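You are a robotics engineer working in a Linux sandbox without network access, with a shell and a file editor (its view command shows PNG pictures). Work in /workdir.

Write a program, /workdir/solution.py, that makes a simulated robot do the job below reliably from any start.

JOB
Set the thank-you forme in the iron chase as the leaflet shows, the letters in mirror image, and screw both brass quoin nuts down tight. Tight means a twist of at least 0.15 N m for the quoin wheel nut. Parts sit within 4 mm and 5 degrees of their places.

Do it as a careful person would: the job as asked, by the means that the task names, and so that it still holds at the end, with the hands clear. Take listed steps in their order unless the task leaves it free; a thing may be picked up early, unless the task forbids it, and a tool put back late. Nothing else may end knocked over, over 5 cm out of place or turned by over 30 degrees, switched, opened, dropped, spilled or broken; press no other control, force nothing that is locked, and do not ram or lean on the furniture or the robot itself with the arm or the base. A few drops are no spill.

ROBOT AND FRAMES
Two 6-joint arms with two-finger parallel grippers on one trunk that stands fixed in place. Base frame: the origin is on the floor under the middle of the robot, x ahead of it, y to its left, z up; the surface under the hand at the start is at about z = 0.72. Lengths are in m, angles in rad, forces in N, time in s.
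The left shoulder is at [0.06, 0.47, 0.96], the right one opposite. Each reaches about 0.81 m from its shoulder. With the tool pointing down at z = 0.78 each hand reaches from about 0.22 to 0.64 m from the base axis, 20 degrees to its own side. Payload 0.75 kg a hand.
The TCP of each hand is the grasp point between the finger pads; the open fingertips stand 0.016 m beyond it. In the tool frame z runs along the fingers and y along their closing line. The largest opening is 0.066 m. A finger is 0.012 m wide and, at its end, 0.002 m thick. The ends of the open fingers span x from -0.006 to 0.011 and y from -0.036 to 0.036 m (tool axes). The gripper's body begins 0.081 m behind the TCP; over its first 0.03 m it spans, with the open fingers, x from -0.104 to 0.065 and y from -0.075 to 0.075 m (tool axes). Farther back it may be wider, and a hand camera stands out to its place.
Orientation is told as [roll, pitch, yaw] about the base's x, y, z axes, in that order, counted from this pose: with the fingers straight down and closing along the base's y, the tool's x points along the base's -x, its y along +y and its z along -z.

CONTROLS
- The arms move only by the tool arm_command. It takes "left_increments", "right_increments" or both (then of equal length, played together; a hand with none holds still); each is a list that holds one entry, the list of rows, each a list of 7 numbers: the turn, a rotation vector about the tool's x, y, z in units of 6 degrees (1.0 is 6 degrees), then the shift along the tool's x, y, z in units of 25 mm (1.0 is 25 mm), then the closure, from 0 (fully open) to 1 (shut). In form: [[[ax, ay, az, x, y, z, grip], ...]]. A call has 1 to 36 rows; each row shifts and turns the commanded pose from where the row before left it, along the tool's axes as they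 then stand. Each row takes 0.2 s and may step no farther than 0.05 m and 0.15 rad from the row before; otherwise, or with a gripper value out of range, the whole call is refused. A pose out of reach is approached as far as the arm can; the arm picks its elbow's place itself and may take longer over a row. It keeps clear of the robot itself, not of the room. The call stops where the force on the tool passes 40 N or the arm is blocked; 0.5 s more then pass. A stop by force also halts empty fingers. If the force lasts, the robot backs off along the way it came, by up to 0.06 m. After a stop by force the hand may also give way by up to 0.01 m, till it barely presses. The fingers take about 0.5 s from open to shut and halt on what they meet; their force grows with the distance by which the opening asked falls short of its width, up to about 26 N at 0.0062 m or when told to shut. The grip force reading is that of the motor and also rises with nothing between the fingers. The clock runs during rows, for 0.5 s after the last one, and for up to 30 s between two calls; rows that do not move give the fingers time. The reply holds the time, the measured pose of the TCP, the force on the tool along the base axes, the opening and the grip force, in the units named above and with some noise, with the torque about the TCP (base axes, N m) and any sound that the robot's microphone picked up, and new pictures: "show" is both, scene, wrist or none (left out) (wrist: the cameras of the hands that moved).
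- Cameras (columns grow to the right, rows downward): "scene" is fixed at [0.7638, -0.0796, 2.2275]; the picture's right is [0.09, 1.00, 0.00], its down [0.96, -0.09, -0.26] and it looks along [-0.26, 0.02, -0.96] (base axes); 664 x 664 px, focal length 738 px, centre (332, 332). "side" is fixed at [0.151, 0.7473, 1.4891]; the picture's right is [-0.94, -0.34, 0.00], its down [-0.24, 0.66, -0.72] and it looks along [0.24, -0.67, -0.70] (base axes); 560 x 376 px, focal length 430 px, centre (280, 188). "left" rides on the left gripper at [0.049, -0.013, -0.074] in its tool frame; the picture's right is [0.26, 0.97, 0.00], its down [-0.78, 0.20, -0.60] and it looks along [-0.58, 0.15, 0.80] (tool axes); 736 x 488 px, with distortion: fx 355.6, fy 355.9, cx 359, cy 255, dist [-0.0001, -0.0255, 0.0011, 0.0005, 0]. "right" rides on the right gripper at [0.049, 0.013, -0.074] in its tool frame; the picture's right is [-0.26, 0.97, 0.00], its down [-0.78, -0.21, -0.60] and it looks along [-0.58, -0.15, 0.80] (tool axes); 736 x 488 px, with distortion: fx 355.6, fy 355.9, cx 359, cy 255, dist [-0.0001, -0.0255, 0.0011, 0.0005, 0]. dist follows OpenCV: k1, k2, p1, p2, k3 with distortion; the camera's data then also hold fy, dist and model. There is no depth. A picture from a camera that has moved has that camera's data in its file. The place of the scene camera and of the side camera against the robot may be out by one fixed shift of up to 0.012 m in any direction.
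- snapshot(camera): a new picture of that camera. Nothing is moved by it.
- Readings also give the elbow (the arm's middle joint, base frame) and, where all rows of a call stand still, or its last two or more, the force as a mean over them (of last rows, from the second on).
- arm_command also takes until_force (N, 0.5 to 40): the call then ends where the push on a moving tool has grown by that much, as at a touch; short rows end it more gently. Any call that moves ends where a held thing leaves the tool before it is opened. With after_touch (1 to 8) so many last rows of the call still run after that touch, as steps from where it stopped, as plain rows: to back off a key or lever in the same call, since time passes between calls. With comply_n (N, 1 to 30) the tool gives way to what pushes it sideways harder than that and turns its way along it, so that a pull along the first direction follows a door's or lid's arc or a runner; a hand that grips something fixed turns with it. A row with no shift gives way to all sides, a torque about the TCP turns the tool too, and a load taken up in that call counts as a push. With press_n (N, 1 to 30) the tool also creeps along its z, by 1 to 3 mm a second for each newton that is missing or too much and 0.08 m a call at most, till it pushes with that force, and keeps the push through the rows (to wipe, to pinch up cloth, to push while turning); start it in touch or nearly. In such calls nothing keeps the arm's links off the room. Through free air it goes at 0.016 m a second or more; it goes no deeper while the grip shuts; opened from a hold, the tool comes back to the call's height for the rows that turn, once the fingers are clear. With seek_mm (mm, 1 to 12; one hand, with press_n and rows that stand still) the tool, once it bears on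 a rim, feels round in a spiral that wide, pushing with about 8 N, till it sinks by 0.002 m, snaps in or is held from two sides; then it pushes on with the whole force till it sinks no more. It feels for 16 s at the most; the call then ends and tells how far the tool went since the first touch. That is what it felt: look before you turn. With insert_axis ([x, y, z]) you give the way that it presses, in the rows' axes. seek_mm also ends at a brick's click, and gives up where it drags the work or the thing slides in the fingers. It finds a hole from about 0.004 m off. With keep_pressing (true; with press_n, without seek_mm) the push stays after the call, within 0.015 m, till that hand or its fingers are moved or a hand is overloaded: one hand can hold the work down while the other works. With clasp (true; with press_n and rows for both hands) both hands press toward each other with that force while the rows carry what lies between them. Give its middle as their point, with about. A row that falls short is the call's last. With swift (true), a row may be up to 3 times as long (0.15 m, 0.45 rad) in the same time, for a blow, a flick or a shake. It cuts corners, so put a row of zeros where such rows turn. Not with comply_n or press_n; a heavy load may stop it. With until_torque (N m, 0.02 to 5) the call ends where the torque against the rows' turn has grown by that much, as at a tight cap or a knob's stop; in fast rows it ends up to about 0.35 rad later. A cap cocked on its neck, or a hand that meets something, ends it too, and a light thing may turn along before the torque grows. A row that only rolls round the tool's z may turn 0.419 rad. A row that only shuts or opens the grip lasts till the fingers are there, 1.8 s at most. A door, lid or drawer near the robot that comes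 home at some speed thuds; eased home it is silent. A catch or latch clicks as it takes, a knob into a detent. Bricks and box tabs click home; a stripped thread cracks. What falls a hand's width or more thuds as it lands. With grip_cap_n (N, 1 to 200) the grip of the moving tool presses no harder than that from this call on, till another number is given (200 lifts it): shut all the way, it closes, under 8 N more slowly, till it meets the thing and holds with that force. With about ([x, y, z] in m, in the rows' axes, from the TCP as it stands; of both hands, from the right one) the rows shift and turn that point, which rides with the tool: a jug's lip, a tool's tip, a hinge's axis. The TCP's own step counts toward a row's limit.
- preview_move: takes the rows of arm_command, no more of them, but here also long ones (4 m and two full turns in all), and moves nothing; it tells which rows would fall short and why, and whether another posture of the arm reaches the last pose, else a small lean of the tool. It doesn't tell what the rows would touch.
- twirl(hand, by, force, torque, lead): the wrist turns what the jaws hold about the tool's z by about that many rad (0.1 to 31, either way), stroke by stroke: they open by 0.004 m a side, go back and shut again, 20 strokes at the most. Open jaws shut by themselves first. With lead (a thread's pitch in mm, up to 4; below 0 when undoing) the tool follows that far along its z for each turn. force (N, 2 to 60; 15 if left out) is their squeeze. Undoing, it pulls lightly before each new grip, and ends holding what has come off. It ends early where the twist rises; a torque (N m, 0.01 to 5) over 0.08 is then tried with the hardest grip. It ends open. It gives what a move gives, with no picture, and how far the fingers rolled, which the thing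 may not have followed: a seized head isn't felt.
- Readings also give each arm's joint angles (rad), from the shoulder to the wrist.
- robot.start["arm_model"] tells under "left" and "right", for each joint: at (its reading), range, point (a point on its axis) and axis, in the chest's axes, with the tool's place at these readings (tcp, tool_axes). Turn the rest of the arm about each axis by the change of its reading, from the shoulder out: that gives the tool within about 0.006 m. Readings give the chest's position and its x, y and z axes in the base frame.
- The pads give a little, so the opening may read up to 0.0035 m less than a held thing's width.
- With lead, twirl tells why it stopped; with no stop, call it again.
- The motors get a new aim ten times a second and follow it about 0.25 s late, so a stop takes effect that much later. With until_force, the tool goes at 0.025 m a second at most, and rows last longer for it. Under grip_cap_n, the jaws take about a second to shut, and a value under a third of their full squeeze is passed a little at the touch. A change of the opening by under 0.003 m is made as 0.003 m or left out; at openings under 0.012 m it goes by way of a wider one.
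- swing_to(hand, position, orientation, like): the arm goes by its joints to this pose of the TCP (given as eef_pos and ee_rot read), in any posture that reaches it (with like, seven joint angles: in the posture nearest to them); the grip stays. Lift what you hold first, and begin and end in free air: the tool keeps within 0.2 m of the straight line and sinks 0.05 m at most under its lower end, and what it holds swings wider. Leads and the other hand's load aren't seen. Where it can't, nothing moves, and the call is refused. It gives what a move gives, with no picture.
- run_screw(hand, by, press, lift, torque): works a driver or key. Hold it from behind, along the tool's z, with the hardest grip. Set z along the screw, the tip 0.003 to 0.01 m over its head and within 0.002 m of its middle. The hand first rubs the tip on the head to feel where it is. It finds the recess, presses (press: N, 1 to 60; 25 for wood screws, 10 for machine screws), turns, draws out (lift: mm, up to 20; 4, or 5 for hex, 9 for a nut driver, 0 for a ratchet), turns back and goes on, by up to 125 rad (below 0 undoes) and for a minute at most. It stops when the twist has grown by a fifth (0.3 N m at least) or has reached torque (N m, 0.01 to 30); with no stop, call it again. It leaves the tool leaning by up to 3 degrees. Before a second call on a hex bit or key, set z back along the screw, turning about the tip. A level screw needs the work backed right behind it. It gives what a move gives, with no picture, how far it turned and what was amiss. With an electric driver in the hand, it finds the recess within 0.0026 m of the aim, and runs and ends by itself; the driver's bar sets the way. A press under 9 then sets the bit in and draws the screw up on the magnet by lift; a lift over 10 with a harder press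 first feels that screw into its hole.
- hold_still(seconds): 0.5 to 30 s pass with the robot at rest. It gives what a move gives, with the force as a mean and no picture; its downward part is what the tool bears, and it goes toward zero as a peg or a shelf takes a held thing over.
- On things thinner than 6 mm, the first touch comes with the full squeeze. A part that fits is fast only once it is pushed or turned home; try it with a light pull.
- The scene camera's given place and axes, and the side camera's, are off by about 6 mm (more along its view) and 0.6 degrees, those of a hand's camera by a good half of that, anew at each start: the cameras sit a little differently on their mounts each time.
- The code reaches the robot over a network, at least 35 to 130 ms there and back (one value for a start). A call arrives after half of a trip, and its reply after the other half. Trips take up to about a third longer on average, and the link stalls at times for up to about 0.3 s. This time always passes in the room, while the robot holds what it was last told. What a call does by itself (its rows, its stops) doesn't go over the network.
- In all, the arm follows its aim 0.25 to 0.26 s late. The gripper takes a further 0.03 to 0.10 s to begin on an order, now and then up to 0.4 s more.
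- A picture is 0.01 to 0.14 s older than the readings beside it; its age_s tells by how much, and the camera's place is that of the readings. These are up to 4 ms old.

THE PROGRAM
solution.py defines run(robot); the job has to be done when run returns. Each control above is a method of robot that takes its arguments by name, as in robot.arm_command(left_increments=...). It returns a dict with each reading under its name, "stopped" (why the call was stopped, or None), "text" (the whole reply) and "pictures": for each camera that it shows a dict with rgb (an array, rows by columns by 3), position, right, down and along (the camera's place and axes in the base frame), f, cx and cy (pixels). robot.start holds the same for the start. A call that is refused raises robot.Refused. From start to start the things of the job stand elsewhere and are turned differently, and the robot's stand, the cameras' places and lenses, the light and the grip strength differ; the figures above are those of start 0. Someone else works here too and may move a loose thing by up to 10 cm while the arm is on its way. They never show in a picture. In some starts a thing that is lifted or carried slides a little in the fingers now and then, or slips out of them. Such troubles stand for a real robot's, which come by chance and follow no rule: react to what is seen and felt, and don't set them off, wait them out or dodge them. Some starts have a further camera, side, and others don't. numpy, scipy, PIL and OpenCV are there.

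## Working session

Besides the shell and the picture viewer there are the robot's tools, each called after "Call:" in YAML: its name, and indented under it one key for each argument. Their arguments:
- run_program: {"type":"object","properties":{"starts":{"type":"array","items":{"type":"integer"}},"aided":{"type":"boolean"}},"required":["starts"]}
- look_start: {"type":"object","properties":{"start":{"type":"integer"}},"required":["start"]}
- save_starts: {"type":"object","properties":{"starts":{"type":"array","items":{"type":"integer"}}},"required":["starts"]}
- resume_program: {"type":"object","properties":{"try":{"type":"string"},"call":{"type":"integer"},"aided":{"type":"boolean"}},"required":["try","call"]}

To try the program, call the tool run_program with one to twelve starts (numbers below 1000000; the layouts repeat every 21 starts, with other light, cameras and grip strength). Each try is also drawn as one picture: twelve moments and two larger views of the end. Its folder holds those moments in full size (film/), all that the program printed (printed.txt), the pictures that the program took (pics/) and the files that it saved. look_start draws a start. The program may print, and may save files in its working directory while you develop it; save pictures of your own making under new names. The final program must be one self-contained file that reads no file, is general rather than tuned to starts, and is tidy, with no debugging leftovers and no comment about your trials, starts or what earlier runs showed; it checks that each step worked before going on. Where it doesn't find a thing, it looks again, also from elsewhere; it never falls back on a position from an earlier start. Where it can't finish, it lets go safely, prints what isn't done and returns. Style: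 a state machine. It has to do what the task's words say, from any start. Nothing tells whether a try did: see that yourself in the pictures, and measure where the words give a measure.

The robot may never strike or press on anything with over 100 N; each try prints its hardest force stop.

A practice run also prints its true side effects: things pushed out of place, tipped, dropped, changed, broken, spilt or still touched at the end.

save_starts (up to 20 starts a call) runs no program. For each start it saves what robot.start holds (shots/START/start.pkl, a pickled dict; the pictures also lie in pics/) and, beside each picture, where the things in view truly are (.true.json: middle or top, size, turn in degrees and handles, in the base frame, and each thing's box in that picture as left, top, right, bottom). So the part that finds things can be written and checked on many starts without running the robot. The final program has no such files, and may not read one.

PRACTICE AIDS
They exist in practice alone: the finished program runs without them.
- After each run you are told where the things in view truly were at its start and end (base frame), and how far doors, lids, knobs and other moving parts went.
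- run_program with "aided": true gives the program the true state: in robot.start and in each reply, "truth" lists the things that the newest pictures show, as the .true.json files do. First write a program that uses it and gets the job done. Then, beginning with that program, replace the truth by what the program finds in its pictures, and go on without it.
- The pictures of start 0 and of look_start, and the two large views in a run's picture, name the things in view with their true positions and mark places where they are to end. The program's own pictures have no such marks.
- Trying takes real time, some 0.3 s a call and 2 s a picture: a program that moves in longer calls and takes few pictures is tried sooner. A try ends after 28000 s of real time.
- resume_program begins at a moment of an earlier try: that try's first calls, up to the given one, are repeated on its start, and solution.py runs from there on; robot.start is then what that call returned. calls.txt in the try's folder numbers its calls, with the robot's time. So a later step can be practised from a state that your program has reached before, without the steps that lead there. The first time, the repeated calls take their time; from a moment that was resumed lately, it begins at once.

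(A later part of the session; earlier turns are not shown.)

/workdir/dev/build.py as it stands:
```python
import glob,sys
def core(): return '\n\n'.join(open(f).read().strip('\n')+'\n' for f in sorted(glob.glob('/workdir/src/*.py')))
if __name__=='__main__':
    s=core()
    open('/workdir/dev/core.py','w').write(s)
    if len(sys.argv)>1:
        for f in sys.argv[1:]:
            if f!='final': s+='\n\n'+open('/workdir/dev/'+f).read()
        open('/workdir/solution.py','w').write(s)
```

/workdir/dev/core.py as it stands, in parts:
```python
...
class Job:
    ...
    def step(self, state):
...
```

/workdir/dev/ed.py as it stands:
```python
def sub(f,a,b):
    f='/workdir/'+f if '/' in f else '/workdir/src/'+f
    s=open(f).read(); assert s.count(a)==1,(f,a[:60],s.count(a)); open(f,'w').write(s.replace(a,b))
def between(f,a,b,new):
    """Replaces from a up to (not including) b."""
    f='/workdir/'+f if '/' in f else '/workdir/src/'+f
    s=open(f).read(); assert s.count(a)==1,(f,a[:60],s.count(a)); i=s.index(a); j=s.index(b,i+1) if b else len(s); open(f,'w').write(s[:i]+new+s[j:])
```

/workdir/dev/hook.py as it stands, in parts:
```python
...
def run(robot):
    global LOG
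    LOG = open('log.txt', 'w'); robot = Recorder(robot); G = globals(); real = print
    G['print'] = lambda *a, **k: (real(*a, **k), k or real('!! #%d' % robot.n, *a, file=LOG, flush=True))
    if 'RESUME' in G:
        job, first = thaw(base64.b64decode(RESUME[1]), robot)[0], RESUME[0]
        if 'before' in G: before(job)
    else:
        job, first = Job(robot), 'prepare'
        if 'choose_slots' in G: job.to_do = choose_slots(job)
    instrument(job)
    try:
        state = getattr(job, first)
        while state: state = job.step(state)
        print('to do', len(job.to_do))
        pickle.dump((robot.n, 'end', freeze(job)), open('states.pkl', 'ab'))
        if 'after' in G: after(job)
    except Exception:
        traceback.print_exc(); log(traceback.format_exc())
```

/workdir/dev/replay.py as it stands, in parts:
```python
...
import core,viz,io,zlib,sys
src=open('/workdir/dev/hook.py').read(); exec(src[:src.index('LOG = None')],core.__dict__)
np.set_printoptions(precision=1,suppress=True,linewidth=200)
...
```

```bash
cd /workdir/dev; export OMP_NUM_THREADS=1 OPENBLAS_NUM_THREADS=1; cat mock.py; cat > opt.py <<'E'
MOST_SETBACKS = 8
MOST_CALLS = 2100
E
python - <<'E'
from ed import *
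sub('dev/hook.py',"        while state: state = job.step(state)\n","        while state and robot.n < G.get('MOST_CALLS', 2600): state = job.step(state)\n")
E
python build.py hook.py opt.py; (timeout 540 python t63.py 42 > ../tmp/t63.txt 2>&1 &) ; timeout 500 python mock.py 0 2>&1 | tail -25 | cut -c1-200; cat ../tmp/t63.txt
```

```text
"""Crude stand-in for the robot: catches exceptions and logic slips only."""
import sys,os,json,glob,pickle
sys.path.insert(0,'/workdir/dev')
from fake import *
from common import load
COL={'wide furniture':(190,165,125),'narrow furniture':(92,70,61),'reglet':(170,70,66),'quoin':(170,170,172),'nut':(175,145,75)}
class Mock:
    class Refused(Exception): pass
    def __init__(s,i,seed=0,slip=0):
        s.st=load(i); s.rs=np.random.default_rng(seed); v=View(s.st['pictures']['scene']); s.slip=slip
        s.room=Room(); s.room.chase=find_chase(v)[0]@level(4,-3,0,.01); s.leaf=find_leaflet(v)[0]; s.room.leaflet=leaflet_box(s.leaf)
        T=json.load(open(glob.glob(f'/workdir/shots/{i}/pics/*scene.true.json')[0])); T=T if isinstance(T,list) else [x for x in T.values() if isinstance(x,list)][0]
        s.things=s.room.loose=true_things(T)
        need=[x.kind for x in forme()]+[BLOCKS['E'],BLOCKS['L']]
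        for t in s.things: need.remove(t.kind)
        for k in need:
            while True:
                t=Thing(k,level(s.rs.uniform(260,620),s.rs.uniform(-600,600),TABLE,s.rs.uniform(-3,3)))
                if clearance(t.box.surface(8)[None],s.room.obstacles()+[s.room.bed()])[0]>25: s.things.append(t); break
        h=Holder(); h.start=s.st; s.A={k:Arm(h,k) for k in SHOULDERS}; s.t=0
        for a in s.A.values(): a.errors[:6]=s.rs.normal(size=6)*[.01,.004,.004,.03,.03,.03]; a.held=None; a.cmd=a.reading; a.noise=0
        s.start=s.reply(list(SHOULDERS))
    def draw(s,a):
        p=dict(s.st['pictures'][a.side]); v=View(p,a.pose@a.mount); K=2; im=np.full((488*K,736*K,3),128,np.uint8)
        def poly(P,c):
            P=np.concatenate([np.linspace(x,y,6)[:-1] for x,y in zip(P,np.roll(P,-1,0))])
            if ((P-v.eye)@v.pose[:3,2]).min()>15: cv2.fillPoly(im,[np.round(((v.project(P)+.5)*K-.5)*4).astype(np.int32)],c,shift=2)
        def prism(T,C,z0,z1,c):
            lo,hi=(moved(T,np.c_[C,np.full(len(C),z)]) for z in (z0,z1))
            for i in range(len(C)): poly(np.array([lo[i-1],lo[i],hi[i],hi[i-1]]),tuple(int(x*.75) for x in c))
            poly(hi,c)
        prism(s.room.bed().pose,rectangle(*PLATE),0,6,(150,150,150)); items=[]
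        for w in s.room.walls(): items.append((w,lambda w=w:prism(w.pose,rectangle(*w.size[:2]),0,14,(55,55,58))))
        for w in s.room.studs(): items.append((Box(raised(w.pose,14),(8,8,8)),lambda w=w:prism(w.pose,circle(8,10),14,22,(200,200,200))))
        def part(t):
            k=t.kind; flat=lambda C,z,c:poly(moved(t.pose,np.c_[C,np.full(len(C),z)]),c)
            if k.name in BLOCKS:
                prism(t.pose,rectangle(*k.size[:2]),0,20,(170,132,86)); f,*hs=(np.array(q,float)[::-1,::-1]*[1,-1] for q in GLYPHS[k.name][1:])
                prism(t.pose,f,20,23,(110,30,35) if k.name=='heart' else (45,40,38)); [flat(h,23,(170,132,86)) for h in hs]
            else:
                prism(t.pose,circle(24,20) if k is NUT else rectangle(*k.size[:2]),0,k.size[2],COL[k.name])
                if k in (NUT,QUOIN): flat(circle(9,16),k.size[2],(40,40,40))
        items+=[(t.box,lambda t=t:part(t)) for t in s.things]
        for b,f in sorted(items,key=lambda x:(round(origin(x[0].pose)[2]+x[0].size[2])//4,-x[0].distance(v.eye[None])[0])): f()
        for h in finger_hulls(a.opening): cv2.fillConvexPoly(im,cv2.convexHull(np.round(v.project(moved(a.pose,h))*K).astype(np.int32)),(20,20,20))
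        p['rgb']=np.clip(cv2.resize(im,(736,488),interpolation=cv2.INTER_AREA)+s.rs.normal(0,1,(488,736,1)),0,255).astype(np.uint8); return p
    def reply(s,show=()):
        r=dict(time_s=s.t,stopped=None,text='',pictures={k:s.draw(s.A[k]) for k in show})
        for k,a in s.A.items():
            P=forward(k,a.joints); r.update({k+'_eef_pos':origin(P)/1000,k+'_ee_rot':Rotation.from_matrix((P@DOWN)[:3,:3]).as_euler('xyz'),k+'_grip_width':a.opening/1000,k+'_contact_force':[0,0,3],k+'_ft_torque':[0,0,getattr(a,'tq',0)],k+'_joint angles':[0]*7})
        if show: r['truth']=[dict(name=t.kind.name,centre=origin(t.pose@shift(0,0,7))/1000,foot_top_z=[origin(t.pose)[2]/1000],yaw=np.degrees(heading(t.pose))) for t in s.things]
        return r
    def snapshot(s,camera): return dict(pictures={'scene':s.st['pictures']['scene']})
    def drop(s,a):
        t=a.held; a.held=None; inside=(np.abs(moved(inverse(s.room.chase),origin(t.pose)[None])[0,:2])<110).all()
        t.pose=level(*origin(t.pose)[:2],(BED if inside else TABLE),heading(t.pose))
    def shove(s,t,d,depth=0):
        old=t.pose; t.pose=shift(*d,0)@t.pose; P=t.box.surface(3)+[0,0,1]; P=P[P[:,2]<origin(t.pose)[2]+5]
        ok=clearance(P[None],s.room.walls())[0]>-.1
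        for o in s.things:
            if ok and o is not t and length(origin(o.pose-t.pose))<130 and o.box.distance(P).min()<-.3 and o.box.distance(P-[*d,0]).min()>o.box.distance(P).min()+.1: ok=depth<6 and s.shove(o,d,depth+1)
        if not ok:
            e=wrap(heading(old)-heading(s.room.chase),np.pi/2); t.pose=shift(*d*(abs(e)>.003)*.6,0)@old@turn(2,-np.clip(e,-.006,.006))
        return ok
    def row(s,a,g):
        q=backward(a.side,a.cmd); d=q-a.lead(q,0)-a.joints; fr=a.lead(q,1)-a.lead(q,0); step=np.sign(d)*np.maximum(np.abs(d)-fr,0)
        tip=tip_of(a.pose); a.joints=a.joints+step+(step!=0)*s.rs.normal(size=6)*.0008; move=tip_of(a.pose)-tip; want=66*(1-g)
        a.tq=0
        if a.held and a.held.kind is NUT:
            t=a.held; loc=origin(inverse(s.room.chase)@a.pose@a.rel); st=min(STUDS,key=lambda x:length(loc[:2]-x))
            if not hasattr(t,'h') and length(loc[:2]-st)<2 and loc[2]<22.5: t.h=8.; t.st=st
            if hasattr(t,'h'):
                t.h=max(0,t.h-step[5]*1.25/6.28); t.pose=s.room.chase@shift(*t.st,14+t.h); a.tq=.4*(t.h==0)
                if want>a.opening+2.5: a.held=None; a.opening=want
                elif move[2]>1.5 and abs(step[5])<.02: a.joints=a.joints-step
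                return
        if a.held:
            a.held.pose=a.pose@a.rel
            if want>a.opening+2.5 or (s.rs.random()<s.slip and length(move)>8): s.drop(a); a.opening=want
            return
        for t in s.things:
            if length(origin(t.pose)-tip)>130: continue
            rel=inverse(a.pose)@t.pose; w=24 if t.kind is NUT else np.abs(rel[1,:2])@t.kind.size[:2]
            if want<w-4<a.opening and t.box.distance(tip_of(a.pose)[None])[0]<0 and abs(rel[1,3])<9:
                rel=rel@turn(0,-np.arctan2(rel[1,2],-np.sign(rel[1,1])*-abs(rel[1,1]))*0); rel[1,3]=0; a.held,a.rel,a.opening=t,rel,w-1.5; t.pose=a.pose@rel; return
            if length(move[:2])>.2 and (origin(t.pose)-tip)[:2]@move[:2]>0:
                for _ in range(12):
                    if t.box.distance(moved(a.pose,finger_points(a.opening))).min()>0 or not s.shove(t,s.room.chase[:2,np.abs(move[:2]).argmax()]*np.sign(move[np.abs(move[:2]).argmax()])*.5): break
        a.opening=want
    def arm_command(s,show=None,**k):
        sides=[x for x in SHOULDERS if x+'_increments' in k]
        for x in sides:
            a=s.A[x]; rows=k[x+'_increments'][0]; assert 1<=len(rows)<=36
            for row in rows:
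                assert length(np.array(row[:3]))*ROW_TURN<.15 and length(np.array(row[3:6]))*25<50 and 0<=row[6]<=1
                a.cmd=a.cmd@twist(np.r_[np.array(row[3:6])*25,np.array(row[:3])*ROW_TURN]); s.row(a,row[6]); s.t+=.2
        s.t+=.6; return s.reply(sides if show else ())
    def swing_to(s,hand,position,orientation,like=None):
        a=s.A[hand]; a.cmd=frame(Rotation.from_euler('xyz',orientation).as_matrix()@DOWN[:3,:3],np.array(position)*1000); s.row(a,1-a.opening/66 if not a.held else 1); return s.reply()
    def hold_still(s,seconds): return s.reply()
if __name__=='__main__':
    i=int(sys.argv[1]); d=f'/workdir/tmp/mock{i}'; os.makedirs(d,exist_ok=True); os.chdir(d)
    G={'__name__':'builtins'}; exec(compile(open('/workdir/solution.py').read(),'/workdir/solution.py','exec'),G)
    m=Mock(i,slip=float(sys.argv[2]) if len(sys.argv)>2 else 0); G['run'](m)
    print('sim time',round(m.t),[ (sl.kind.name[:3],round(min(length(origin(t.pose-m.room.chase@sl.pose)) for t in m.things if t.kind is sl.kind),1)) for sl in forme()])
42 fails 4 mean time 11.43095238095238
('A', [648.0, 53.0], 721, 'FAIL', 5.3)
('nut', [681.0, 96.0], 725, 'FAIL', 0.5)
('nut', [783.0, -512.0], 725, 'FAIL', 0.5)
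('regle', [780.0, 585.0], 729, 'FAIL', 13.9)
[('quoin', [226.0, -148.0], 362, 'r25/17/-0/o2 r0/0/-0/o0 ', 5.6), ('quoin', [734.0, 638.0], 695, 'l38/0/-0/o-3 ', 2.1), ('quoin', [779.0, -359.0], 728, 'r38/11/-0/o-21 r0/0/-0/o0 ', 2.8), ('quoin', [627.0, -47.0], 707, 'r38/17/-0/o3 l0/0/-0/o0 ', 3.4), ('quoin', [224.0, -147.0], 362, 'r25/17/0/o-2 l0/0/-0/o0 ', 3.7), ('quoin', [222.0, -437.0], 166, 'r32/17/0/o-2 r0/0/-0/o0 ', 2.7)]
```

```bash
cd /workdir/tmp/mock0; grep -a "!!\|Error" log.txt | head; grep -a "cpu" log.txt | tail -1; cd /workdir/dev; export OMP_NUM_THREADS=1 OPENBLAS_NUM_THREADS=1; cp opt.py opt_full.py; (cat opt.py; echo "def choose_slots(job): return job.to_do[15:]") > opt_short.py; python build.py hook.py opt_short.py; timeout 400 python mock.py 0 2>&1 | tail -25 | cut -c1-200; grep -a "cpu" ../tmp/mock0/log.txt | tail -1
```

```text
#1118 t2050 cpu297 screw nut
#675 t1101 cpu342 search nut
```

```bash
cd /workdir/tmp/mock0; grep -a "!!\|Error" log.txt | head; grep -a "cpu\|held\|wring\|on stud" log.txt | grep -a -A60 "start_nut" | cut -c1-70 | paste -sd' ' | cut -c1-3500
```

```text
!! #356 screw: the nut is not where it was
#167 t264 cpu82 start_nut nut      held True #175 t276 cpu82 choose nut #175 t276 cpu82 screw nut    #180 on stud [ 0.5 -0.2  8.1] sh 1.00 n 48      wring 0 tq -0.00 J6 turned 3.76 #185 t302 cpu83 screw nut    #189 on stud [ 0.5 -0.2  7.4] sh 1.00 n 48      wring 0 tq -0.00 J6 turned 3.76 #194 t323 cpu84 screw nut    #198 on stud [ 0.5 -0.2  6.7] sh 1.00 n 48      wring 0 tq -0.00 J6 turned 3.76 #203 t344 cpu85 screw nut    #207 on stud [ 0.6 -0.2  6. ] sh 1.00 n 48      wring 0 tq -0.00 J6 turned 3.76 #212 t366 cpu86 screw nut    #216 on stud [ 0.6 -0.2  5.2] sh 0.98 n 47      wring 0 tq -0.00 J6 turned 3.76 #221 t387 cpu87 screw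 nut    #225 on stud [ 0.6 -0.2  4.5] sh 1.00 n 48      wring 0 tq -0.00 J6 turned 3.76 #230 t408 cpu88 screw nut    #234 on stud [ 0.7 -0.3  4. ] sh 1.00 n 48      wring 0 tq -0.00 J6 turned 3.76 #239 t429 cpu89 screw nut    #243 on stud [ 0.6 -0.3  3.1] sh 0.98 n 47      wring 0 tq -0.00 J6 turned 3.76 #248 t450 cpu89 screw nut    #252 on stud [ 0.6 -0.3  2.4] sh 1.00 n 48      wring 0 tq -0.00 J6 turned 3.76 #257 t472 cpu90 screw nut    #261 on stud [ 0.6 -0.3  1.8] sh 1.00 n 48      wring 0 tq -0.00 J6 turned 3.76 #275 t500 cpu91 screw nut    #279 on stud [ 0.6 -0.3  0.9] sh 1.00 n 48      wring 3 tq 0.40 J6 turned 2.33 #289 t523 cpu92 screw nut    #292 on stud [ 0.6 -0.3  0.7] sh 1.00 n 48      wring 3 tq 0.40 J6 turned 1.17 #299 t539 cpu93 screw nut    #302 on stud [ 0.7 -0.3  0.7] sh 1.00 n 48 #303 t546 cpu94 next_slot nut #303 t546 cpu94 choose nut #303 t546 cpu94 inspect nut #308 t559 cpu96 grasp nut #317 t570 cpu96 carry nut #319 t575 cpu97 stage nut #323 t582 cpu97 choose nut #323 t582 cpu97 inspect nut #326 t584 cpu99 grasp nut #336 t603 cpu100 carry nut #338 t607 cpu101 start_nut nut      held True #346 t619 cpu101 choose nut #346 t619 cpu101 screw nut    #350 on stud [ 0.7  0.8 -0.6] sh 0.12 n 6    #353 on stud [ 0.8 -0.5 13.3] sh 0.12 n 6    #356 on stud [ 0.5 -0.1  7.3] sh 0.10 n 5 #356 t642 cpu102 recover nut #359 t644 cpu102 choose nut #359 t644 cpu102 check_stud nut    #362 on stud [ 4.5  0.1 -1.4] sh 0.46 n 22 #362 t647 cpu102 choose nut #362 t647 cpu102 search nut #365 t653 cpu106 choose nut #365 t653 cpu106 search nut #368 t655 cpu110 choose nut #368 t655 cpu110 search nut #371 t659 cpu113 choose nut #371 t659 cpu113 search nut #374 t662 cpu116 choose nut #374 t662 cpu116 search nut #377 t665 cpu120 choose nut #377 t665 cpu120 search nut #380 t668 cpu124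 choose nut #380 t668 cpu124 search nut #383 t671 cpu128 choose nut #383 t671 cpu128 search nut #386 t674 cpu131 choose nut #386 t674 cpu131 search nut #389 t677 cpu135 choose nut #389 t677 cpu135 search nut #392 t680 cpu140 choose nut #392 t680 cpu140 search nut #396 t690 cpu144 choose nut #396 t690 cpu144 search nut #399 t693 cpu149 choose nut #399 t693 cpu149 search nut #402 t696 cpu152 choose nut #402 t696 cpu152 search nut #405 t701 cpu155 choose nut #405 t701 cpu155 search nut #408 t704 cpu160 choose nut #408 t704 cpu160 search nut #412 t709 cpu164 choose nut #412 t709 cpu164 search nut #415 t712 cpu168 choose nut #415 t712 cpu168 search nut #418 t717 cpu171 choose nut #418 t717 cpu172 search nut #421 t720 cpu173 choose nut #421 t720 cpu173 search nut #424 t724 cpu176 choose nut #424 t724 cpu176 search nut #428 t729 cpu178 choose nut #428 t729 cpu178 search nut #431 t734 cpu179 choose nut #431 t734 cpu179 search nut #434 t737 cpu181 choose nut #434 t737 cpu181 search nut #437 t743 cpu185 choose nut #437 t743 cpu185 search nut
```

```bash
cd /workdir/dev; python build.py hook.py opt_full.py; tail -3 ../solution.py; mkdir -p ../tmp/src_v4; cp ../src/*.py ../tmp/src_v4/
```

```text
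MOST_SETBACKS = 8
MOST_CALLS = 2100
```

Call:
run_program:
  starts: [0,1,3,4,5,7,8,12,14,15,16,17]
  aided: true

```text
start 0: the program ran to its end; ended at 2696 s after 1283 calls; force stops 0; side effects: none; picture: runs/018_start0/film.png
truly, at the start (base frame, m): wood letter o block middle [0.328, 0.155, 0.732], turned 169.0 degrees; wood letter t block middle [0.44, 0.419, 0.732], turned -59.0 degrees; wood heart ornament middle [0.538, 0.243, 0.732], turned -84.0 degrees; wood letter n block middle [0.418, 0.153, 0.732], turned -64.0 degrees; wood letter u block middle [0.304, -0.067, 0.732], turned 99.0 degrees; wood letter k block middle [0.533, 0.168, 0.732], turned -148.0 degrees; wood letter a block middle [0.461, 0.332, 0.732], turned -92.0 degrees; wood heart ornament middle [0.544, 0.322, 0.732], turned 86.0 degrees; wood letter h block middle [0.452, 0.083, 0.732], turned -80.0 degrees; wood letter y block middle [0.535, 0.474, 0.732], turned 93.0 degrees; wide furniture block middle [0.276, -0.18, 0.727], turned 84.0 degrees; wide furniture block middle [0.631, -0.345, 0.727], turned -8.0 degrees; narrow furniture block middle [0.388, -0.36, 0.727], turned 130.0 degrees; narrow furniture block middle [0.637, -0.455, 0.727], turned 32.0 degrees; reglet strip middle [0.342, -0.585, 0.727], turned 170.0 degrees; quoin bar middle [0.503, -0.351, 0.727], turned -90.0 degrees
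truly, at the end (base frame, m): wood letter o block middle [0.467, -0.061, 0.738], turned 90.0 degrees; wood letter t block middle [0.521, -0.12, 0.738], turned -90.0 degrees; wood heart ornament middle [0.467, -0.119, 0.738], turned -90.0 degrees; wood letter n block middle [0.521, -0.031, 0.738], turned -90.0 degrees; wood letter u block middle [0.467, -0.031, 0.738], turned -90.0 degrees; wood letter k block middle [0.521, -0.002, 0.738], turned -90.0 degrees; wood letter a block middle [0.521, -0.062, 0.738], turned -90.0 degrees; wood heart ornament middle [0.467, -0.003, 0.738], turned -90.0 degrees; wood letter h block middle [0.521, -0.093, 0.738], turned -90.0 degrees; wood letter y block middle [0.467, -0.091, 0.738], turned -90.0 degrees; wide furniture block middle [0.556, -0.061, 0.733], turned 90.0 degrees; wide furniture block middle [0.433, -0.061, 0.733], turned 90.0 degrees; narrow furniture block middle [0.494, -0.141, 0.733], turned 90.0 degrees; narrow furniture block middle [0.494, 0.019, 0.733], turned 90.0 degrees; reglet strip middle [0.494, -0.061, 0.733], turned 90.0 degrees; quoin bar middle [0.48, -0.164, 0.733], turned 0.0 degrees
carry: stopped in row 13 (right hand): the held thing left the tool; the commanded pose is now the measured one
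recover: the narrow furniture is not where it was
grasp: the part does not show under the hand
to do 0

start 1: the program ran to its end; ended at 2535 s after 1195 calls; force stops 0; side effects: none; picture: runs/018_start1/film.png
truly, at the start (base frame, m): wood letter o block middle [0.642, -0.174, 0.732], turned 14.0 degrees; wood letter t block middle [0.333, 0.167, 0.732], turned -97.0 degrees; wood heart ornament middle [0.448, 0.441, 0.732], turned -57.0 degrees; wood letter n block middle [0.292, 0.065, 0.732], turned -102.0 degrees; wood letter u block middle [0.429, 0.154, 0.732], turned 115.0 degrees; wood letter k block middle [0.294, -0.132, 0.732], turned 42.0 degrees; wood letter a block middle [0.434, 0.375, 0.732], turned 76.0 degrees; wood heart ornament middle [0.346, 0.374, 0.732], turned 18.0 degrees; wood letter h block middle [0.523, 0.341, 0.732], turned -146.0 degrees; wood letter y block middle [0.623, 0.428, 0.732], turned -175.0 degrees; wide furniture block middle [0.326, -0.32, 0.727], turned 95.0 degrees; wide furniture block middle [0.419, -0.359, 0.727], turned 96.0 degrees; narrow furniture block middle [0.627, -0.478, 0.727], turned -88.0 degrees; narrow furniture block middle [0.511, -0.592, 0.727], turned 101.0 degrees; reglet strip middle [0.707, -0.365, 0.727], turned -129.0 degrees; quoin bar middle [0.506, -0.323, 0.727], turned -94.0 degrees
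truly, at the end (base frame, m): wood letter o block middle [0.467, -0.061, 0.738], turned 90.0 degrees; wood letter t block middle [0.521, -0.12, 0.738], turned -90.0 degrees; wood heart ornament middle [0.467, -0.119, 0.738], turned -90.0 degrees; wood letter n block middle [0.521, -0.031, 0.738], turned -90.0 degrees; wood letter u block middle [0.467, -0.031, 0.738], turned -90.0 degrees; wood letter k block middle [0.521, -0.002, 0.738], turned -90.0 degrees; wood letter a block middle [0.521, -0.062, 0.738], turned -90.0 degrees; wood heart ornament middle [0.467, -0.003, 0.738], turned -90.0 degrees; wood letter h block middle [0.521, -0.093, 0.738], turned 90.0 degrees; wood letter y block middle [0.467, -0.091, 0.738], turned -90.0 degrees; wide furniture block middle [0.432, -0.061, 0.733], turned 90.0 degrees; wide furniture block middle [0.556, -0.061, 0.733], turned 90.0 degrees; narrow furniture block middle [0.494, -0.141, 0.733], turned -90.0 degrees; narrow furniture block middle [0.494, 0.019, 0.733], turned -90.0 degrees; reglet strip middle [0.494, -0.061, 0.733], turned -90.0 degrees; quoin bar middle [0.479, -0.163, 0.733], turned 180.0 degrees
grasp: the part does not show under the hand
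to do 0

start 3: the program ran to its end; ended at 3913 s after 1757 calls; force stops 0; side effects: none; picture: runs/018_start3/film.png
truly, at the start (base frame, m): wood letter o block middle [0.357, 0.397, 0.732], turned -16.0 degrees; wood letter t block middle [0.562, 0.378, 0.732], turned 121.0 degrees; wood heart ornament middle [0.281, 0.2, 0.732], turned -127.0 degrees; wood letter n block middle [0.38, 0.318, 0.732], turned -64.0 degrees; wood letter u block middle [0.246, 0.37, 0.732], turned 139.0 degrees; wood letter k block middle [0.479, 0.408, 0.732], turned -114.0 degrees; wood letter a block middle [0.392, 0.589, 0.732], turned 129.0 degrees; wood heart ornament middle [0.584, 0.479, 0.732], turned -11.0 degrees; wood letter h block middle [0.624, 0.355, 0.732], turned 88.0 degrees; wood letter y block middle [0.271, 0.462, 0.732], turned -113.0 degrees; wide furniture block middle [0.401, -0.117, 0.727], turned -8.0 degrees; wide furniture block middle [0.289, 0.006, 0.727], turned 38.0 degrees; narrow furniture block middle [0.301, -0.39, 0.727], turned 53.0 degrees; narrow furniture block middle [0.686, -0.339, 0.727], turned 108.0 degrees; reglet strip middle [0.409, -0.255, 0.727], turned -51.0 degrees; quoin bar middle [0.597, -0.042, 0.727], turned -167.0 degrees
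truly, at the end (base frame, m): wood letter o block middle [0.466, 0.138, 0.738], turned -90.0 degrees; wood letter t block middle [0.521, 0.078, 0.738], turned -90.0 degrees; wood heart ornament middle [0.466, 0.197, 0.738], turned -90.0 degrees; wood letter n block middle [0.521, 0.169, 0.738], turned -90.0 degrees; wood letter u block middle [0.465, 0.169, 0.738], turned -90.0 degrees; wood letter k block middle [0.521, 0.198, 0.738], turned -90.0 degrees; wood letter a block middle [0.521, 0.138, 0.738], turned -90.0 degrees; wood heart ornament middle [0.584, 0.479, 0.732], turned -11.0 degrees; wood letter h block middle [0.521, 0.106, 0.738], turned 90.0 degrees; wood letter y block middle [0.188, 0.512, 0.732], turned -116.0 degrees; wide furniture block middle [0.556, 0.138, 0.733], turned -90.0 degrees; wide furniture block middle [0.289, 0.006, 0.727], turned 38.0 degrees; narrow furniture block middle [0.494, 0.219, 0.733], turned 90.0 degrees; narrow furniture block middle [0.686, -0.339, 0.727], turned 108.0 degrees; reglet strip middle [0.494, 0.139, 0.733], turned -90.0 degrees; quoin bar middle [0.597, -0.042, 0.727], turned -167.0 degrees
grasp: the part does not show under the hand
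grasp: the part does not show under the hand
inspect: the Y is not where it was
inspect: the Y is not where it was
inspect: the Y is not where it was
inspect: the Y is not where it was
inspect: the Y is not where it was
inspect: the Y is not where it was
inspect: the Y is not where it was
to do 8

start 4: the program ran to its end; ended at 1983 s after 952 calls; force stops 0; side effects: none; picture: runs/018_start4/film.png
truly, at the start (base frame, m): wood letter o block middle [0.329, -0.01, 0.732], turned -111.0 degrees; wood letter t block middle [0.201, 0.087, 0.732], turned 93.0 degrees; wood heart ornament middle [0.53, 0.239, 0.732], turned 120.0 degrees; wood letter n block middle [0.465, 0.365, 0.732], turned -143.0 degrees; wood letter u block middle [0.317, 0.061, 0.732], turned 152.0 degrees; wood letter k block middle [0.468, 0.434, 0.732], turned -69.0 degrees; wood letter a block middle [0.312, 0.303, 0.732], turned -58.0 degrees; wood heart ornament middle [0.621, 0.236, 0.732], turned 6.0 degrees; wood letter h block middle [0.323, 0.413, 0.732], turned -58.0 degrees; wood letter y block middle [0.649, 0.426, 0.732], turned -180.0 degrees; wide furniture block middle [0.298, -0.288, 0.727], turned -59.0 degrees; wide furniture block middle [0.435, -0.325, 0.727], turned -89.0 degrees; narrow furniture block middle [0.348, -0.511, 0.727], turned 88.0 degrees; narrow furniture block middle [0.354, -0.568, 0.727], turned 87.0 degrees; reglet strip middle [0.468, -0.623, 0.727], turned 0.0 degrees; quoin bar middle [0.307, -0.413, 0.727], turned -166.0 degrees
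truly, at the end (base frame, m): wood letter o block middle [0.467, -0.061, 0.738], turned 90.0 degrees; wood letter t block middle [0.521, -0.12, 0.738], turned -90.0 degrees; wood heart ornament middle [0.467, -0.003, 0.738], turned -90.0 degrees; wood letter n block middle [0.521, -0.031, 0.738], turned 90.0 degrees; wood letter u block middle [0.467, -0.031, 0.738], turned -90.0 degrees; wood letter k block middle [0.521, -0.002, 0.738], turned -90.0 degrees; wood letter a block middle [0.521, -0.062, 0.738], turned -90.0 degrees; wood heart ornament middle [0.467, -0.119, 0.738], turned -90.0 degrees; wood letter h block middle [0.521, -0.093, 0.738], turned 90.0 degrees; wood letter y block middle [0.467, -0.091, 0.738], turned -90.0 degrees; wide furniture block middle [0.556, -0.061, 0.733], turned -90.0 degrees; wide furniture block middle [0.433, -0.061, 0.733], turned -90.0 degrees; narrow furniture block middle [0.494, 0.019, 0.733], turned -90.0 degrees; narrow furniture block middle [0.494, -0.141, 0.733], turned -90.0 degrees; reglet strip middle [0.494, -0.061, 0.733], turned 90.0 degrees; quoin bar middle [0.405, -0.062, 0.733], turned -90.0 degrees
grasp: the quoin is not where it was
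grasp: the quoin is not where it was
grasp: the quoin is not where it was
grasp: the quoin is not where it was
grasp: no way to take it
grasp: no way to take it
grasp: no way to take it
grasp: no way to take it
grasp: no way to take it
grasp: no way to take it
to do 3

start 5: the program ran to its end; ended at 2608 s after 1261 calls; force stops 0; side effects: none; picture: runs/018_start5/film.png
truly, at the start (base frame, m): wood letter o block middle [0.299, 0.023, 0.732], turned 158.0 degrees; wood letter t block middle [0.313, 0.118, 0.732], turned 39.0 degrees; wood heart ornament middle [0.313, 0.457, 0.732], turned 15.0 degrees; wood letter n block middle [0.446, 0.261, 0.732], turned 97.0 degrees; wood letter u block middle [0.355, 0.244, 0.732], turned 119.0 degrees; wood letter k block middle [0.493, 0.362, 0.732], turned -49.0 degrees; wood letter a block middle [0.617, 0.5, 0.732], turned -144.0 degrees; wood heart ornament middle [0.585, 0.348, 0.732], turned -174.0 degrees; wood letter h block middle [0.235, 0.253, 0.732], turned -146.0 degrees; wood letter y block middle [0.314, 0.329, 0.732], turned 34.0 degrees; wide furniture block middle [0.34, -0.286, 0.727], turned 125.0 degrees; wide furniture block middle [0.631, -0.214, 0.727], turned -86.0 degrees; narrow furniture block middle [0.45, -0.394, 0.727], turned -86.0 degrees; narrow furniture block middle [0.586, -0.471, 0.727], turned 15.0 degrees; reglet strip middle [0.26, -0.093, 0.727], turned 156.0 degrees; quoin bar middle [0.466, -0.262, 0.727], turned -121.0 degrees
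truly, at the end (base frame, m): wood letter o block middle [0.467, 0.039, 0.738], turned 90.0 degrees; wood letter t block middle [0.521, -0.02, 0.738], turned -90.0 degrees; wood heart ornament middle [0.467, -0.019, 0.738], turned -90.0 degrees; wood letter n block middle [0.521, 0.069, 0.738], turned 90.0 degrees; wood letter u block middle [0.467, 0.069, 0.738], turned -90.0 degrees; wood letter k block middle [0.521, 0.098, 0.738], turned -90.0 degrees; wood letter a block middle [0.521, 0.038, 0.738], turned -90.0 degrees; wood heart ornament middle [0.467, 0.097, 0.738], turned -90.0 degrees; wood letter h block middle [0.521, 0.007, 0.738], turned -90.0 degrees; wood letter y block middle [0.467, 0.009, 0.738], turned -90.0 degrees; wide furniture block middle [0.556, 0.039, 0.733], turned 90.0 degrees; wide furniture block middle [0.433, 0.039, 0.733], turned -90.0 degrees; narrow furniture block middle [0.493, 0.119, 0.733], turned -90.0 degrees; narrow furniture block middle [0.494, -0.041, 0.733], turned -90.0 degrees; reglet strip middle [0.494, 0.039, 0.733], turned 90.0 degrees; quoin bar middle [0.48, -0.065, 0.733], turned 180.0 degrees
stage: something lies on the spot
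stage: something lies on the spot
grasp: the part does not show under the hand
to do 0

start 7: the program ran to its end; ended at 2463 s after 1185 calls; force stops 0; side effects: none; picture: runs/018_start7/film.png
truly, at the start (base frame, m): wood letter o block middle [0.308, -0.178, 0.732], turned -24.0 degrees; wood letter t block middle [0.559, 0.272, 0.732], turned -176.0 degrees; wood heart ornament middle [0.338, -0.096, 0.732], turned -177.0 degrees; wood letter n block middle [0.322, 0.194, 0.732], turned 10.0 degrees; wood letter u block middle [0.549, 0.42, 0.732], turned 169.0 degrees; wood letter k block middle [0.373, 0.465, 0.732], turned 74.0 degrees; wood letter a block middle [0.205, -0.003, 0.732], turned -106.0 degrees; wood heart ornament middle [0.332, 0.069, 0.732], turned 24.0 degrees; wood letter h block middle [0.483, 0.247, 0.732], turned -101.0 degrees; wood letter y block middle [0.21, 0.311, 0.732], turned -64.0 degrees; wide furniture block middle [0.246, -0.284, 0.727], turned 161.0 degrees; wide furniture block middle [0.386, -0.326, 0.727], turned 84.0 degrees; narrow furniture block middle [0.628, -0.438, 0.727], turned -58.0 degrees; narrow furniture block middle [0.615, -0.587, 0.727], turned 173.0 degrees; reglet strip middle [0.399, -0.487, 0.727], turned -12.0 degrees; quoin bar middle [0.475, -0.33, 0.727], turned -87.0 degrees
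truly, at the end (base frame, m): wood letter o block middle [0.467, -0.061, 0.738], turned -90.0 degrees; wood letter t block middle [0.521, -0.12, 0.738], turned -90.0 degrees; wood heart ornament middle [0.467, -0.003, 0.738], turned -90.0 degrees; wood letter n block middle [0.521, -0.031, 0.738], turned 90.0 degrees; wood letter u block middle [0.467, -0.031, 0.738], turned -90.0 degrees; wood letter k block middle [0.521, -0.002, 0.738], turned -90.0 degrees; wood letter a block middle [0.521, -0.062, 0.738], turned -90.0 degrees; wood heart ornament middle [0.467, -0.119, 0.738], turned -90.0 degrees; wood letter h block middle [0.521, -0.093, 0.738], turned -90.0 degrees; wood letter y block middle [0.467, -0.091, 0.738], turned -90.0 degrees; wide furniture block middle [0.556, -0.061, 0.733], turned 90.0 degrees; wide furniture block middle [0.433, -0.061, 0.733], turned 90.0 degrees; narrow furniture block middle [0.494, 0.019, 0.733], turned -90.0 degrees; narrow furniture block middle [0.494, -0.141, 0.733], turned -90.0 degrees; reglet strip middle [0.494, -0.061, 0.733], turned 90.0 degrees; quoin bar middle [0.48, -0.164, 0.733], turned 0.0 degrees
to do 0

start 8: the program ran to its end; ended at 2698 s after 1262 calls; force stops 0; side effects: none; picture: runs/018_start8/film.png
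truly, at the start (base frame, m): wood letter o block middle [0.303, -0.031, 0.732], turned -135.0 degrees; wood letter t block middle [0.499, 0.336, 0.732], turned -5.0 degrees; wood heart ornament middle [0.274, 0.111, 0.732], turned -136.0 degrees; wood letter n block middle [0.394, 0.162, 0.732], turned 99.0 degrees; wood letter u block middle [0.337, 0.474, 0.732], turned 161.0 degrees; wood letter k block middle [0.309, 0.255, 0.732], turned 94.0 degrees; wood letter a block middle [0.491, 0.212, 0.732], turned 178.0 degrees; wood heart ornament middle [0.194, 0.252, 0.732], turned 41.0 degrees; wood letter h block middle [0.682, 0.158, 0.732], turned 6.0 degrees; wood letter y block middle [0.547, 0.225, 0.732], turned -162.0 degrees; wide furniture block middle [0.281, -0.196, 0.727], turned -4.0 degrees; wide furniture block middle [0.423, -0.29, 0.727], turned -90.0 degrees; narrow furniture block middle [0.381, -0.434, 0.727], turned -95.0 degrees; narrow furniture block middle [0.466, -0.532, 0.727], turned -37.0 degrees; reglet strip middle [0.296, -0.293, 0.727], turned -124.0 degrees; quoin bar middle [0.603, -0.313, 0.727], turned 97.0 degrees
truly, at the end (base frame, m): wood letter o block middle [0.467, -0.011, 0.738], turned 90.0 degrees; wood letter t block middle [0.521, -0.07, 0.738], turned -90.0 degrees; wood heart ornament middle [0.467, 0.047, 0.738], turned -90.0 degrees; wood letter n block middle [0.521, 0.019, 0.738], turned 90.0 degrees; wood letter u block middle [0.467, 0.019, 0.738], turned -90.0 degrees; wood letter k block middle [0.521, 0.048, 0.738], turned -90.0 degrees; wood letter a block middle [0.521, -0.012, 0.738], turned -90.0 degrees; wood heart ornament middle [0.467, -0.069, 0.738], turned -90.0 degrees; wood letter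 h block middle [0.521, -0.043, 0.738], turned -90.0 degrees; wood letter y block middle [0.467, -0.041, 0.738], turned -90.0 degrees; wide furniture block middle [0.433, -0.011, 0.733], turned -90.0 degrees; wide furniture block middle [0.556, -0.011, 0.733], turned -90.0 degrees; narrow furniture block middle [0.494, 0.069, 0.733], turned -90.0 degrees; narrow furniture block middle [0.494, -0.091, 0.733], turned -90.0 degrees; reglet strip middle [0.494, -0.011, 0.733], turned 90.0 degrees; quoin bar middle [0.405, -0.012, 0.733], turned 90.0 degrees
grasp: the part does not show under the hand
stage: something lies on the spot
to do 0

start 12: the program ran to its end; ended at 1946 s after 816 calls; force stops 0; side effects: none; picture: runs/018_start12/film.png
truly, at the start (base frame, m): wood letter o block middle [0.495, 0.339, 0.732], turned -140.0 degrees; wood letter t block middle [0.483, 0.551, 0.732], turned 63.0 degrees; wood heart ornament middle [0.522, 0.401, 0.732], turned 111.0 degrees; wood letter n block middle [0.249, 0.128, 0.732], turned -9.0 degrees; wood letter u block middle [0.414, 0.267, 0.732], turned -98.0 degrees; wood letter k block middle [0.212, 0.447, 0.732], turned 90.0 degrees; wood letter a block middle [0.595, 0.377, 0.732], turned 173.0 degrees; wood heart ornament middle [0.401, 0.209, 0.732], turned -151.0 degrees; wood letter h block middle [0.306, 0.208, 0.732], turned -154.0 degrees; wood letter y block middle [0.484, 0.263, 0.732], turned -96.0 degrees; wide furniture block middle [0.368, -0.246, 0.727], turned -82.0 degrees; wide furniture block middle [0.502, -0.229, 0.727], turned -122.0 degrees; narrow furniture block middle [0.66, -0.186, 0.727], turned 118.0 degrees; narrow furniture block middle [0.614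, -0.346, 0.727], turned -28.0 degrees; reglet strip middle [0.441, -0.365, 0.727], turned 167.0 degrees; quoin bar middle [0.383, -0.47, 0.727], turned -17.0 degrees
truly, at the end (base frame, m): wood letter o block middle [0.495, 0.339, 0.732], turned -140.0 degrees; wood letter t block middle [0.483, 0.551, 0.732], turned 63.0 degrees; wood heart ornament middle [0.522, 0.401, 0.732], turned 111.0 degrees; wood letter n block middle [0.249, 0.128, 0.732], turned -9.0 degrees; wood letter u block middle [0.414, 0.267, 0.732], turned -98.0 degrees; wood letter k block middle [0.149, 0.371, 0.732], turned 87.0 degrees; wood letter a block middle [0.595, 0.377, 0.732], turned 173.0 degrees; wood heart ornament middle [0.401, 0.209, 0.732], turned -151.0 degrees; wood letter h block middle [0.306, 0.208, 0.732], turned -154.0 degrees; wood letter y block middle [0.484, 0.263, 0.732], turned -96.0 degrees; wide furniture block middle [0.556, 0.039, 0.733], turned -90.0 degrees; wide furniture block middle [0.502, -0.229, 0.727], turned -122.0 degrees; narrow furniture block middle [0.66, -0.186, 0.727], turned 118.0 degrees; narrow furniture block middle [0.494, 0.119, 0.733], turned -90.0 degrees; reglet strip middle [0.441, -0.365, 0.727], turned 167.0 degrees; quoin bar middle [0.383, -0.47, 0.727], turned -17.0 degrees
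grasp: the part does not show under the hand
inspect: the K is not where it was
to do 17

start 14: the program ran to its end; ended at 3064 s after 1493 calls; force stops 2, the hardest at 40 N; side effects: none; picture: runs/018_start14/film.png
truly, at the start (base frame, m): wood letter o block middle [0.552, 0.336, 0.732], turned 29.0 degrees; wood letter t block middle [0.604, 0.266, 0.732], turned -62.0 degrees; wood heart ornament middle [0.416, 0.172, 0.732], turned -92.0 degrees; wood letter n block middle [0.374, 0.107, 0.732], turned -37.0 degrees; wood letter u block middle [0.421, 0.443, 0.732], turned 144.0 degrees; wood letter k block middle [0.538, 0.427, 0.732], turned -33.0 degrees; wood letter a block middle [0.368, 0.356, 0.732], turned -178.0 degrees; wood heart ornament middle [0.567, 0.187, 0.732], turned -24.0 degrees; wood letter h block middle [0.305, 0.291, 0.732], turned -131.0 degrees; wood letter y block middle [0.304, 0.123, 0.732], turned 88.0 degrees; wide furniture block middle [0.335, -0.593, 0.727], turned -51.0 degrees; wide furniture block middle [0.419, -0.355, 0.727], turned 45.0 degrees; narrow furniture block middle [0.488, -0.489, 0.727], turned -90.0 degrees; narrow furniture block middle [0.485, -0.447, 0.727], turned -86.0 degrees; reglet strip middle [0.325, -0.317, 0.727], turned 93.0 degrees; quoin bar middle [0.519, -0.329, 0.727], turned -98.0 degrees
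truly, at the end (base frame, m): wood letter o block middle [0.467, -0.061, 0.738], turned -90.0 degrees; wood letter t block middle [0.521, -0.12, 0.738], turned -90.0 degrees; wood heart ornament middle [0.467, -0.119, 0.738], turned -90.0 degrees; wood letter n block middle [0.521, -0.031, 0.738], turned -90.0 degrees; wood letter u block middle [0.467, -0.031, 0.738], turned -90.0 degrees; wood letter k block middle [0.521, -0.002, 0.738], turned -90.0 degrees; wood letter a block middle [0.521, -0.062, 0.738], turned -90.0 degrees; wood heart ornament middle [0.467, -0.003, 0.738], turned -90.0 degrees; wood letter h block middle [0.521, -0.093, 0.738], turned 90.0 degrees; wood letter y block middle [0.467, -0.091, 0.738], turned -90.0 degrees; wide furniture block middle [0.556, -0.061, 0.733], turned -90.0 degrees; wide furniture block middle [0.433, -0.061, 0.733], turned 90.0 degrees; narrow furniture block middle [0.494, -0.141, 0.733], turned 90.0 degrees; narrow furniture block middle [0.494, 0.019, 0.733], turned -90.0 degrees; reglet strip middle [0.494, -0.061, 0.733], turned 90.0 degrees; quoin bar middle [0.405, -0.062, 0.733], turned -90.0 degrees
set_down: stopped in row 1 (right hand): the force on the tool passed its limit at 40 N (the readings are from after the stop); the commanded pose is now the measured one
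recover: the narrow furniture is not where it was
grasp: stopped in row 2 (right hand): the force on the tool passed its limit at 40 N (the readings are from after the stop); the commanded pose is now the measured one
grasp: the quoin is not where it was
grasp: stopped in row 5 (right hand): the held thing left the tool; the commanded pose is now the measured one
recover: the quoin is not where it was
grasp: the nut is not where it was
start_nut: stopped in row 20 (left hand): the held thing left the tool; the commanded pose is now the measured one
recover: the nut is not where it was
to do 0

start 15: the program ran to its end; ended at 2954 s after 1430 calls; force stops 0; side effects: none; picture: runs/018_start15/film.png
truly, at the start (base frame, m): wood letter o block middle [0.371, -0.036, 0.732], turned 3.0 degrees; wood letter t block middle [0.35, 0.07, 0.732], turned -46.0 degrees; wood heart ornament middle [0.33, 0.322, 0.732], turned 133.0 degrees; wood letter n block middle [0.344, 0.184, 0.732], turned 8.0 degrees; wood letter u block middle [0.593, 0.404, 0.732], turned -21.0 degrees; wood letter k block middle [0.395, 0.243, 0.732], turned 83.0 degrees; wood letter a block middle [0.414, 0.154, 0.732], turned 166.0 degrees; wood heart ornament middle [0.391, 0.456, 0.732], turned -33.0 degrees; wood letter h block middle [0.529, 0.287, 0.732], turned -170.0 degrees; wood letter y block middle [0.678, 0.513, 0.732], turned 26.0 degrees; wide furniture block middle [0.471, -0.261, 0.727], turned -75.0 degrees; wide furniture block middle [0.544, -0.563, 0.727], turned 155.0 degrees; narrow furniture block middle [0.345, -0.308, 0.727], turned -140.0 degrees; narrow furniture block middle [0.71, -0.213, 0.727], turned -58.0 degrees; reglet strip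 middle [0.296, -0.158, 0.727], turned 123.0 degrees; quoin bar middle [0.543, -0.31, 0.727], turned -89.0 degrees
truly, at the end (base frame, m): wood letter o block middle [0.517, -0.011, 0.738], turned 90.0 degrees; wood letter t block middle [0.571, -0.07, 0.738], turned -90.0 degrees; wood heart ornament middle [0.517, -0.069, 0.738], turned -90.0 degrees; wood letter n block middle [0.571, 0.019, 0.738], turned 90.0 degrees; wood letter u block middle [0.517, 0.019, 0.738], turned -90.0 degrees; wood letter k block middle [0.571, 0.048, 0.738], turned -90.0 degrees; wood letter a block middle [0.571, -0.012, 0.738], turned -90.0 degrees; wood heart ornament middle [0.517, 0.047, 0.738], turned -90.0 degrees; wood letter h block middle [0.571, -0.043, 0.738], turned 90.0 degrees; wood letter y block middle [0.517, -0.041, 0.738], turned -90.0 degrees; wide furniture block middle [0.606, -0.011, 0.733], turned -90.0 degrees; wide furniture block middle [0.481, -0.011, 0.733], turned 90.0 degrees; narrow furniture block middle [0.544, 0.069, 0.733], turned 90.0 degrees; narrow furniture block middle [0.544, -0.092, 0.733], turned -90.0 degrees; reglet strip middle [0.544, -0.011, 0.733], turned 90.0 degrees; quoin bar middle [0.454, -0.012, 0.733], turned 90.0 degrees
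to do 0

start 16: the program ran to its end; ended at 558 s after 245 calls; force stops 1, the hardest at 58 N; side effects: none; picture: runs/018_start16/film.png
truly, at the start (base frame, m): wood letter o block middle [0.51, 0.41, 0.732], turned -91.0 degrees; wood letter t block middle [0.389, 0.226, 0.732], turned -22.0 degrees; wood heart ornament middle [0.465, 0.159, 0.732], turned -78.0 degrees; wood letter n block middle [0.318, -0.069, 0.732], turned -146.0 degrees; wood letter u block middle [0.305, 0.277, 0.732], turned -87.0 degrees; wood letter k block middle [0.304, 0.091, 0.732], turned -17.0 degrees; wood letter a block middle [0.281, 0.021, 0.732], turned 76.0 degrees; wood heart ornament middle [0.296, 0.381, 0.732], turned -79.0 degrees; wood letter h block middle [0.374, 0.137, 0.732], turned 12.0 degrees; wood letter y block middle [0.695, 0.418, 0.732], turned -76.0 degrees; wide furniture block middle [0.412, -0.251, 0.727], turned 50.0 degrees; wide furniture block middle [0.672, -0.321, 0.727], turned -42.0 degrees; narrow furniture block middle [0.562, -0.437, 0.727], turned -118.0 degrees; narrow furniture block middle [0.524, -0.555, 0.727], turned 116.0 degrees; reglet strip middle [0.327, -0.405, 0.727], turned -8.0 degrees; quoin bar middle [0.311, -0.148, 0.727], turned -2.0 degrees
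truly, at the end (base frame, m): wood letter o block middle [0.51, 0.41, 0.732], turned -91.0 degrees; wood letter t block middle [0.389, 0.226, 0.732], turned -22.0 degrees; wood heart ornament middle [0.465, 0.159, 0.732], turned -78.0 degrees; wood letter n block middle [0.318, -0.069, 0.732], turned -146.0 degrees; wood letter u block middle [0.305, 0.277, 0.732], turned -87.0 degrees; wood letter k block middle [0.304, 0.091, 0.732], turned -17.0 degrees; wood letter a block middle [0.281, 0.021, 0.732], turned 76.0 degrees; wood heart ornament middle [0.296, 0.381, 0.732], turned -79.0 degrees; wood letter h block middle [0.374, 0.137, 0.732], turned 12.0 degrees; wood letter y block middle [0.695, 0.418, 0.732], turned -76.0 degrees; wide furniture block middle [0.412, -0.251, 0.727], turned 50.0 degrees; wide furniture block middle [0.672, -0.321, 0.727], turned -42.0 degrees; narrow furniture block middle [0.529, 0.01, 0.733], turned -87.0 degrees; narrow furniture block middle [0.524, -0.555, 0.727], turned 116.0 degrees; reglet strip middle [0.327, -0.405, 0.727], turned -8.0 degrees; quoin bar middle [0.311, -0.148, 0.727], turned -2.0 degrees
nudge: the narrow furniture is not where it was
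grasp: the fingers do not get down beside the part
grasp: stopped in row 23 (right hand): the force on the tool passed its limit at 58 N (the readings are from after the stop); the commanded pose is now the measured one
grasp: the fingers do not get down beside the part
grasp: the fingers do not get down beside the part
grasp: the fingers do not get down beside the part
grasp: the fingers do not get down beside the part
grasp: the fingers do not get down beside the part
grasp: the fingers do not get down beside the part
to do 19

start 17: the program ran to its end; ended at 975 s after 438 calls; force stops 0; side effects: none; picture: runs/018_start17/film.png
truly, at the start (base frame, m): wood letter o block middle [0.522, 0.371, 0.732], turned 4.0 degrees; wood letter t block middle [0.467, 0.176, 0.732], turned -3.0 degrees; wood heart ornament middle [0.306, 0.089, 0.732], turned -99.0 degrees; wood letter n block middle [0.523, 0.287, 0.732], turned -71.0 degrees; wood letter u block middle [0.297, -0.026, 0.732], turned 70.0 degrees; wood letter k block middle [0.607, 0.367, 0.732], turned 6.0 degrees; wood letter a block middle [0.567, 0.216, 0.732], turned -118.0 degrees; wood heart ornament middle [0.318, 0.171, 0.732], turned 116.0 degrees; wood letter h block middle [0.401, 0.182, 0.732], turned 133.0 degrees; wood letter y block middle [0.274, 0.456, 0.732], turned 127.0 degrees; wide furniture block middle [0.263, -0.142, 0.727], turned 35.0 degrees; wide furniture block middle [0.365, -0.305, 0.727], turned -157.0 degrees; narrow furniture block middle [0.583, -0.488, 0.727], turned -57.0 degrees; narrow furniture block middle [0.397, -0.517, 0.727], turned 15.0 degrees; reglet strip middle [0.626, -0.389, 0.727], turned 14.0 degrees; quoin bar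 middle [0.508, -0.32, 0.727], turned -91.0 degrees
truly, at the end (base frame, m): wood letter o block middle [0.522, 0.371, 0.732], turned 4.0 degrees; wood letter t block middle [0.467, 0.176, 0.732], turned -3.0 degrees; wood heart ornament middle [0.306, 0.089, 0.732], turned -99.0 degrees; wood letter n block middle [0.521, -0.031, 0.738], turned -90.0 degrees; wood letter u block middle [0.297, -0.026, 0.732], turned 70.0 degrees; wood letter k block middle [0.521, -0.002, 0.738], turned -90.0 degrees; wood letter a block middle [0.521, -0.062, 0.738], turned -90.0 degrees; wood heart ornament middle [0.318, 0.171, 0.732], turned 116.0 degrees; wood letter h block middle [0.521, -0.093, 0.738], turned -90.0 degrees; wood letter y block middle [0.274, 0.456, 0.732], turned 127.0 degrees; wide furniture block middle [0.556, -0.061, 0.733], turned -90.0 degrees; wide furniture block middle [0.365, -0.305, 0.727], turned -157.0 degrees; narrow furniture block middle [0.583, -0.488, 0.727], turned -57.0 degrees; narrow furniture block middle [0.494, 0.019, 0.733], turned -90.0 degrees; reglet strip middle [0.626, -0.389, 0.727], turned 14.0 degrees; quoin bar middle [0.508, -0.32, 0.727], turned -91.0 degrees
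grasp: no way to take it
grasp: no way to take it
grasp: no way to take it
grasp: no way to take it
grasp: no way to take it
grasp: no way to take it
grasp: no way to take it
grasp: no way to take it
grasp: no way to take it
to do 13
```

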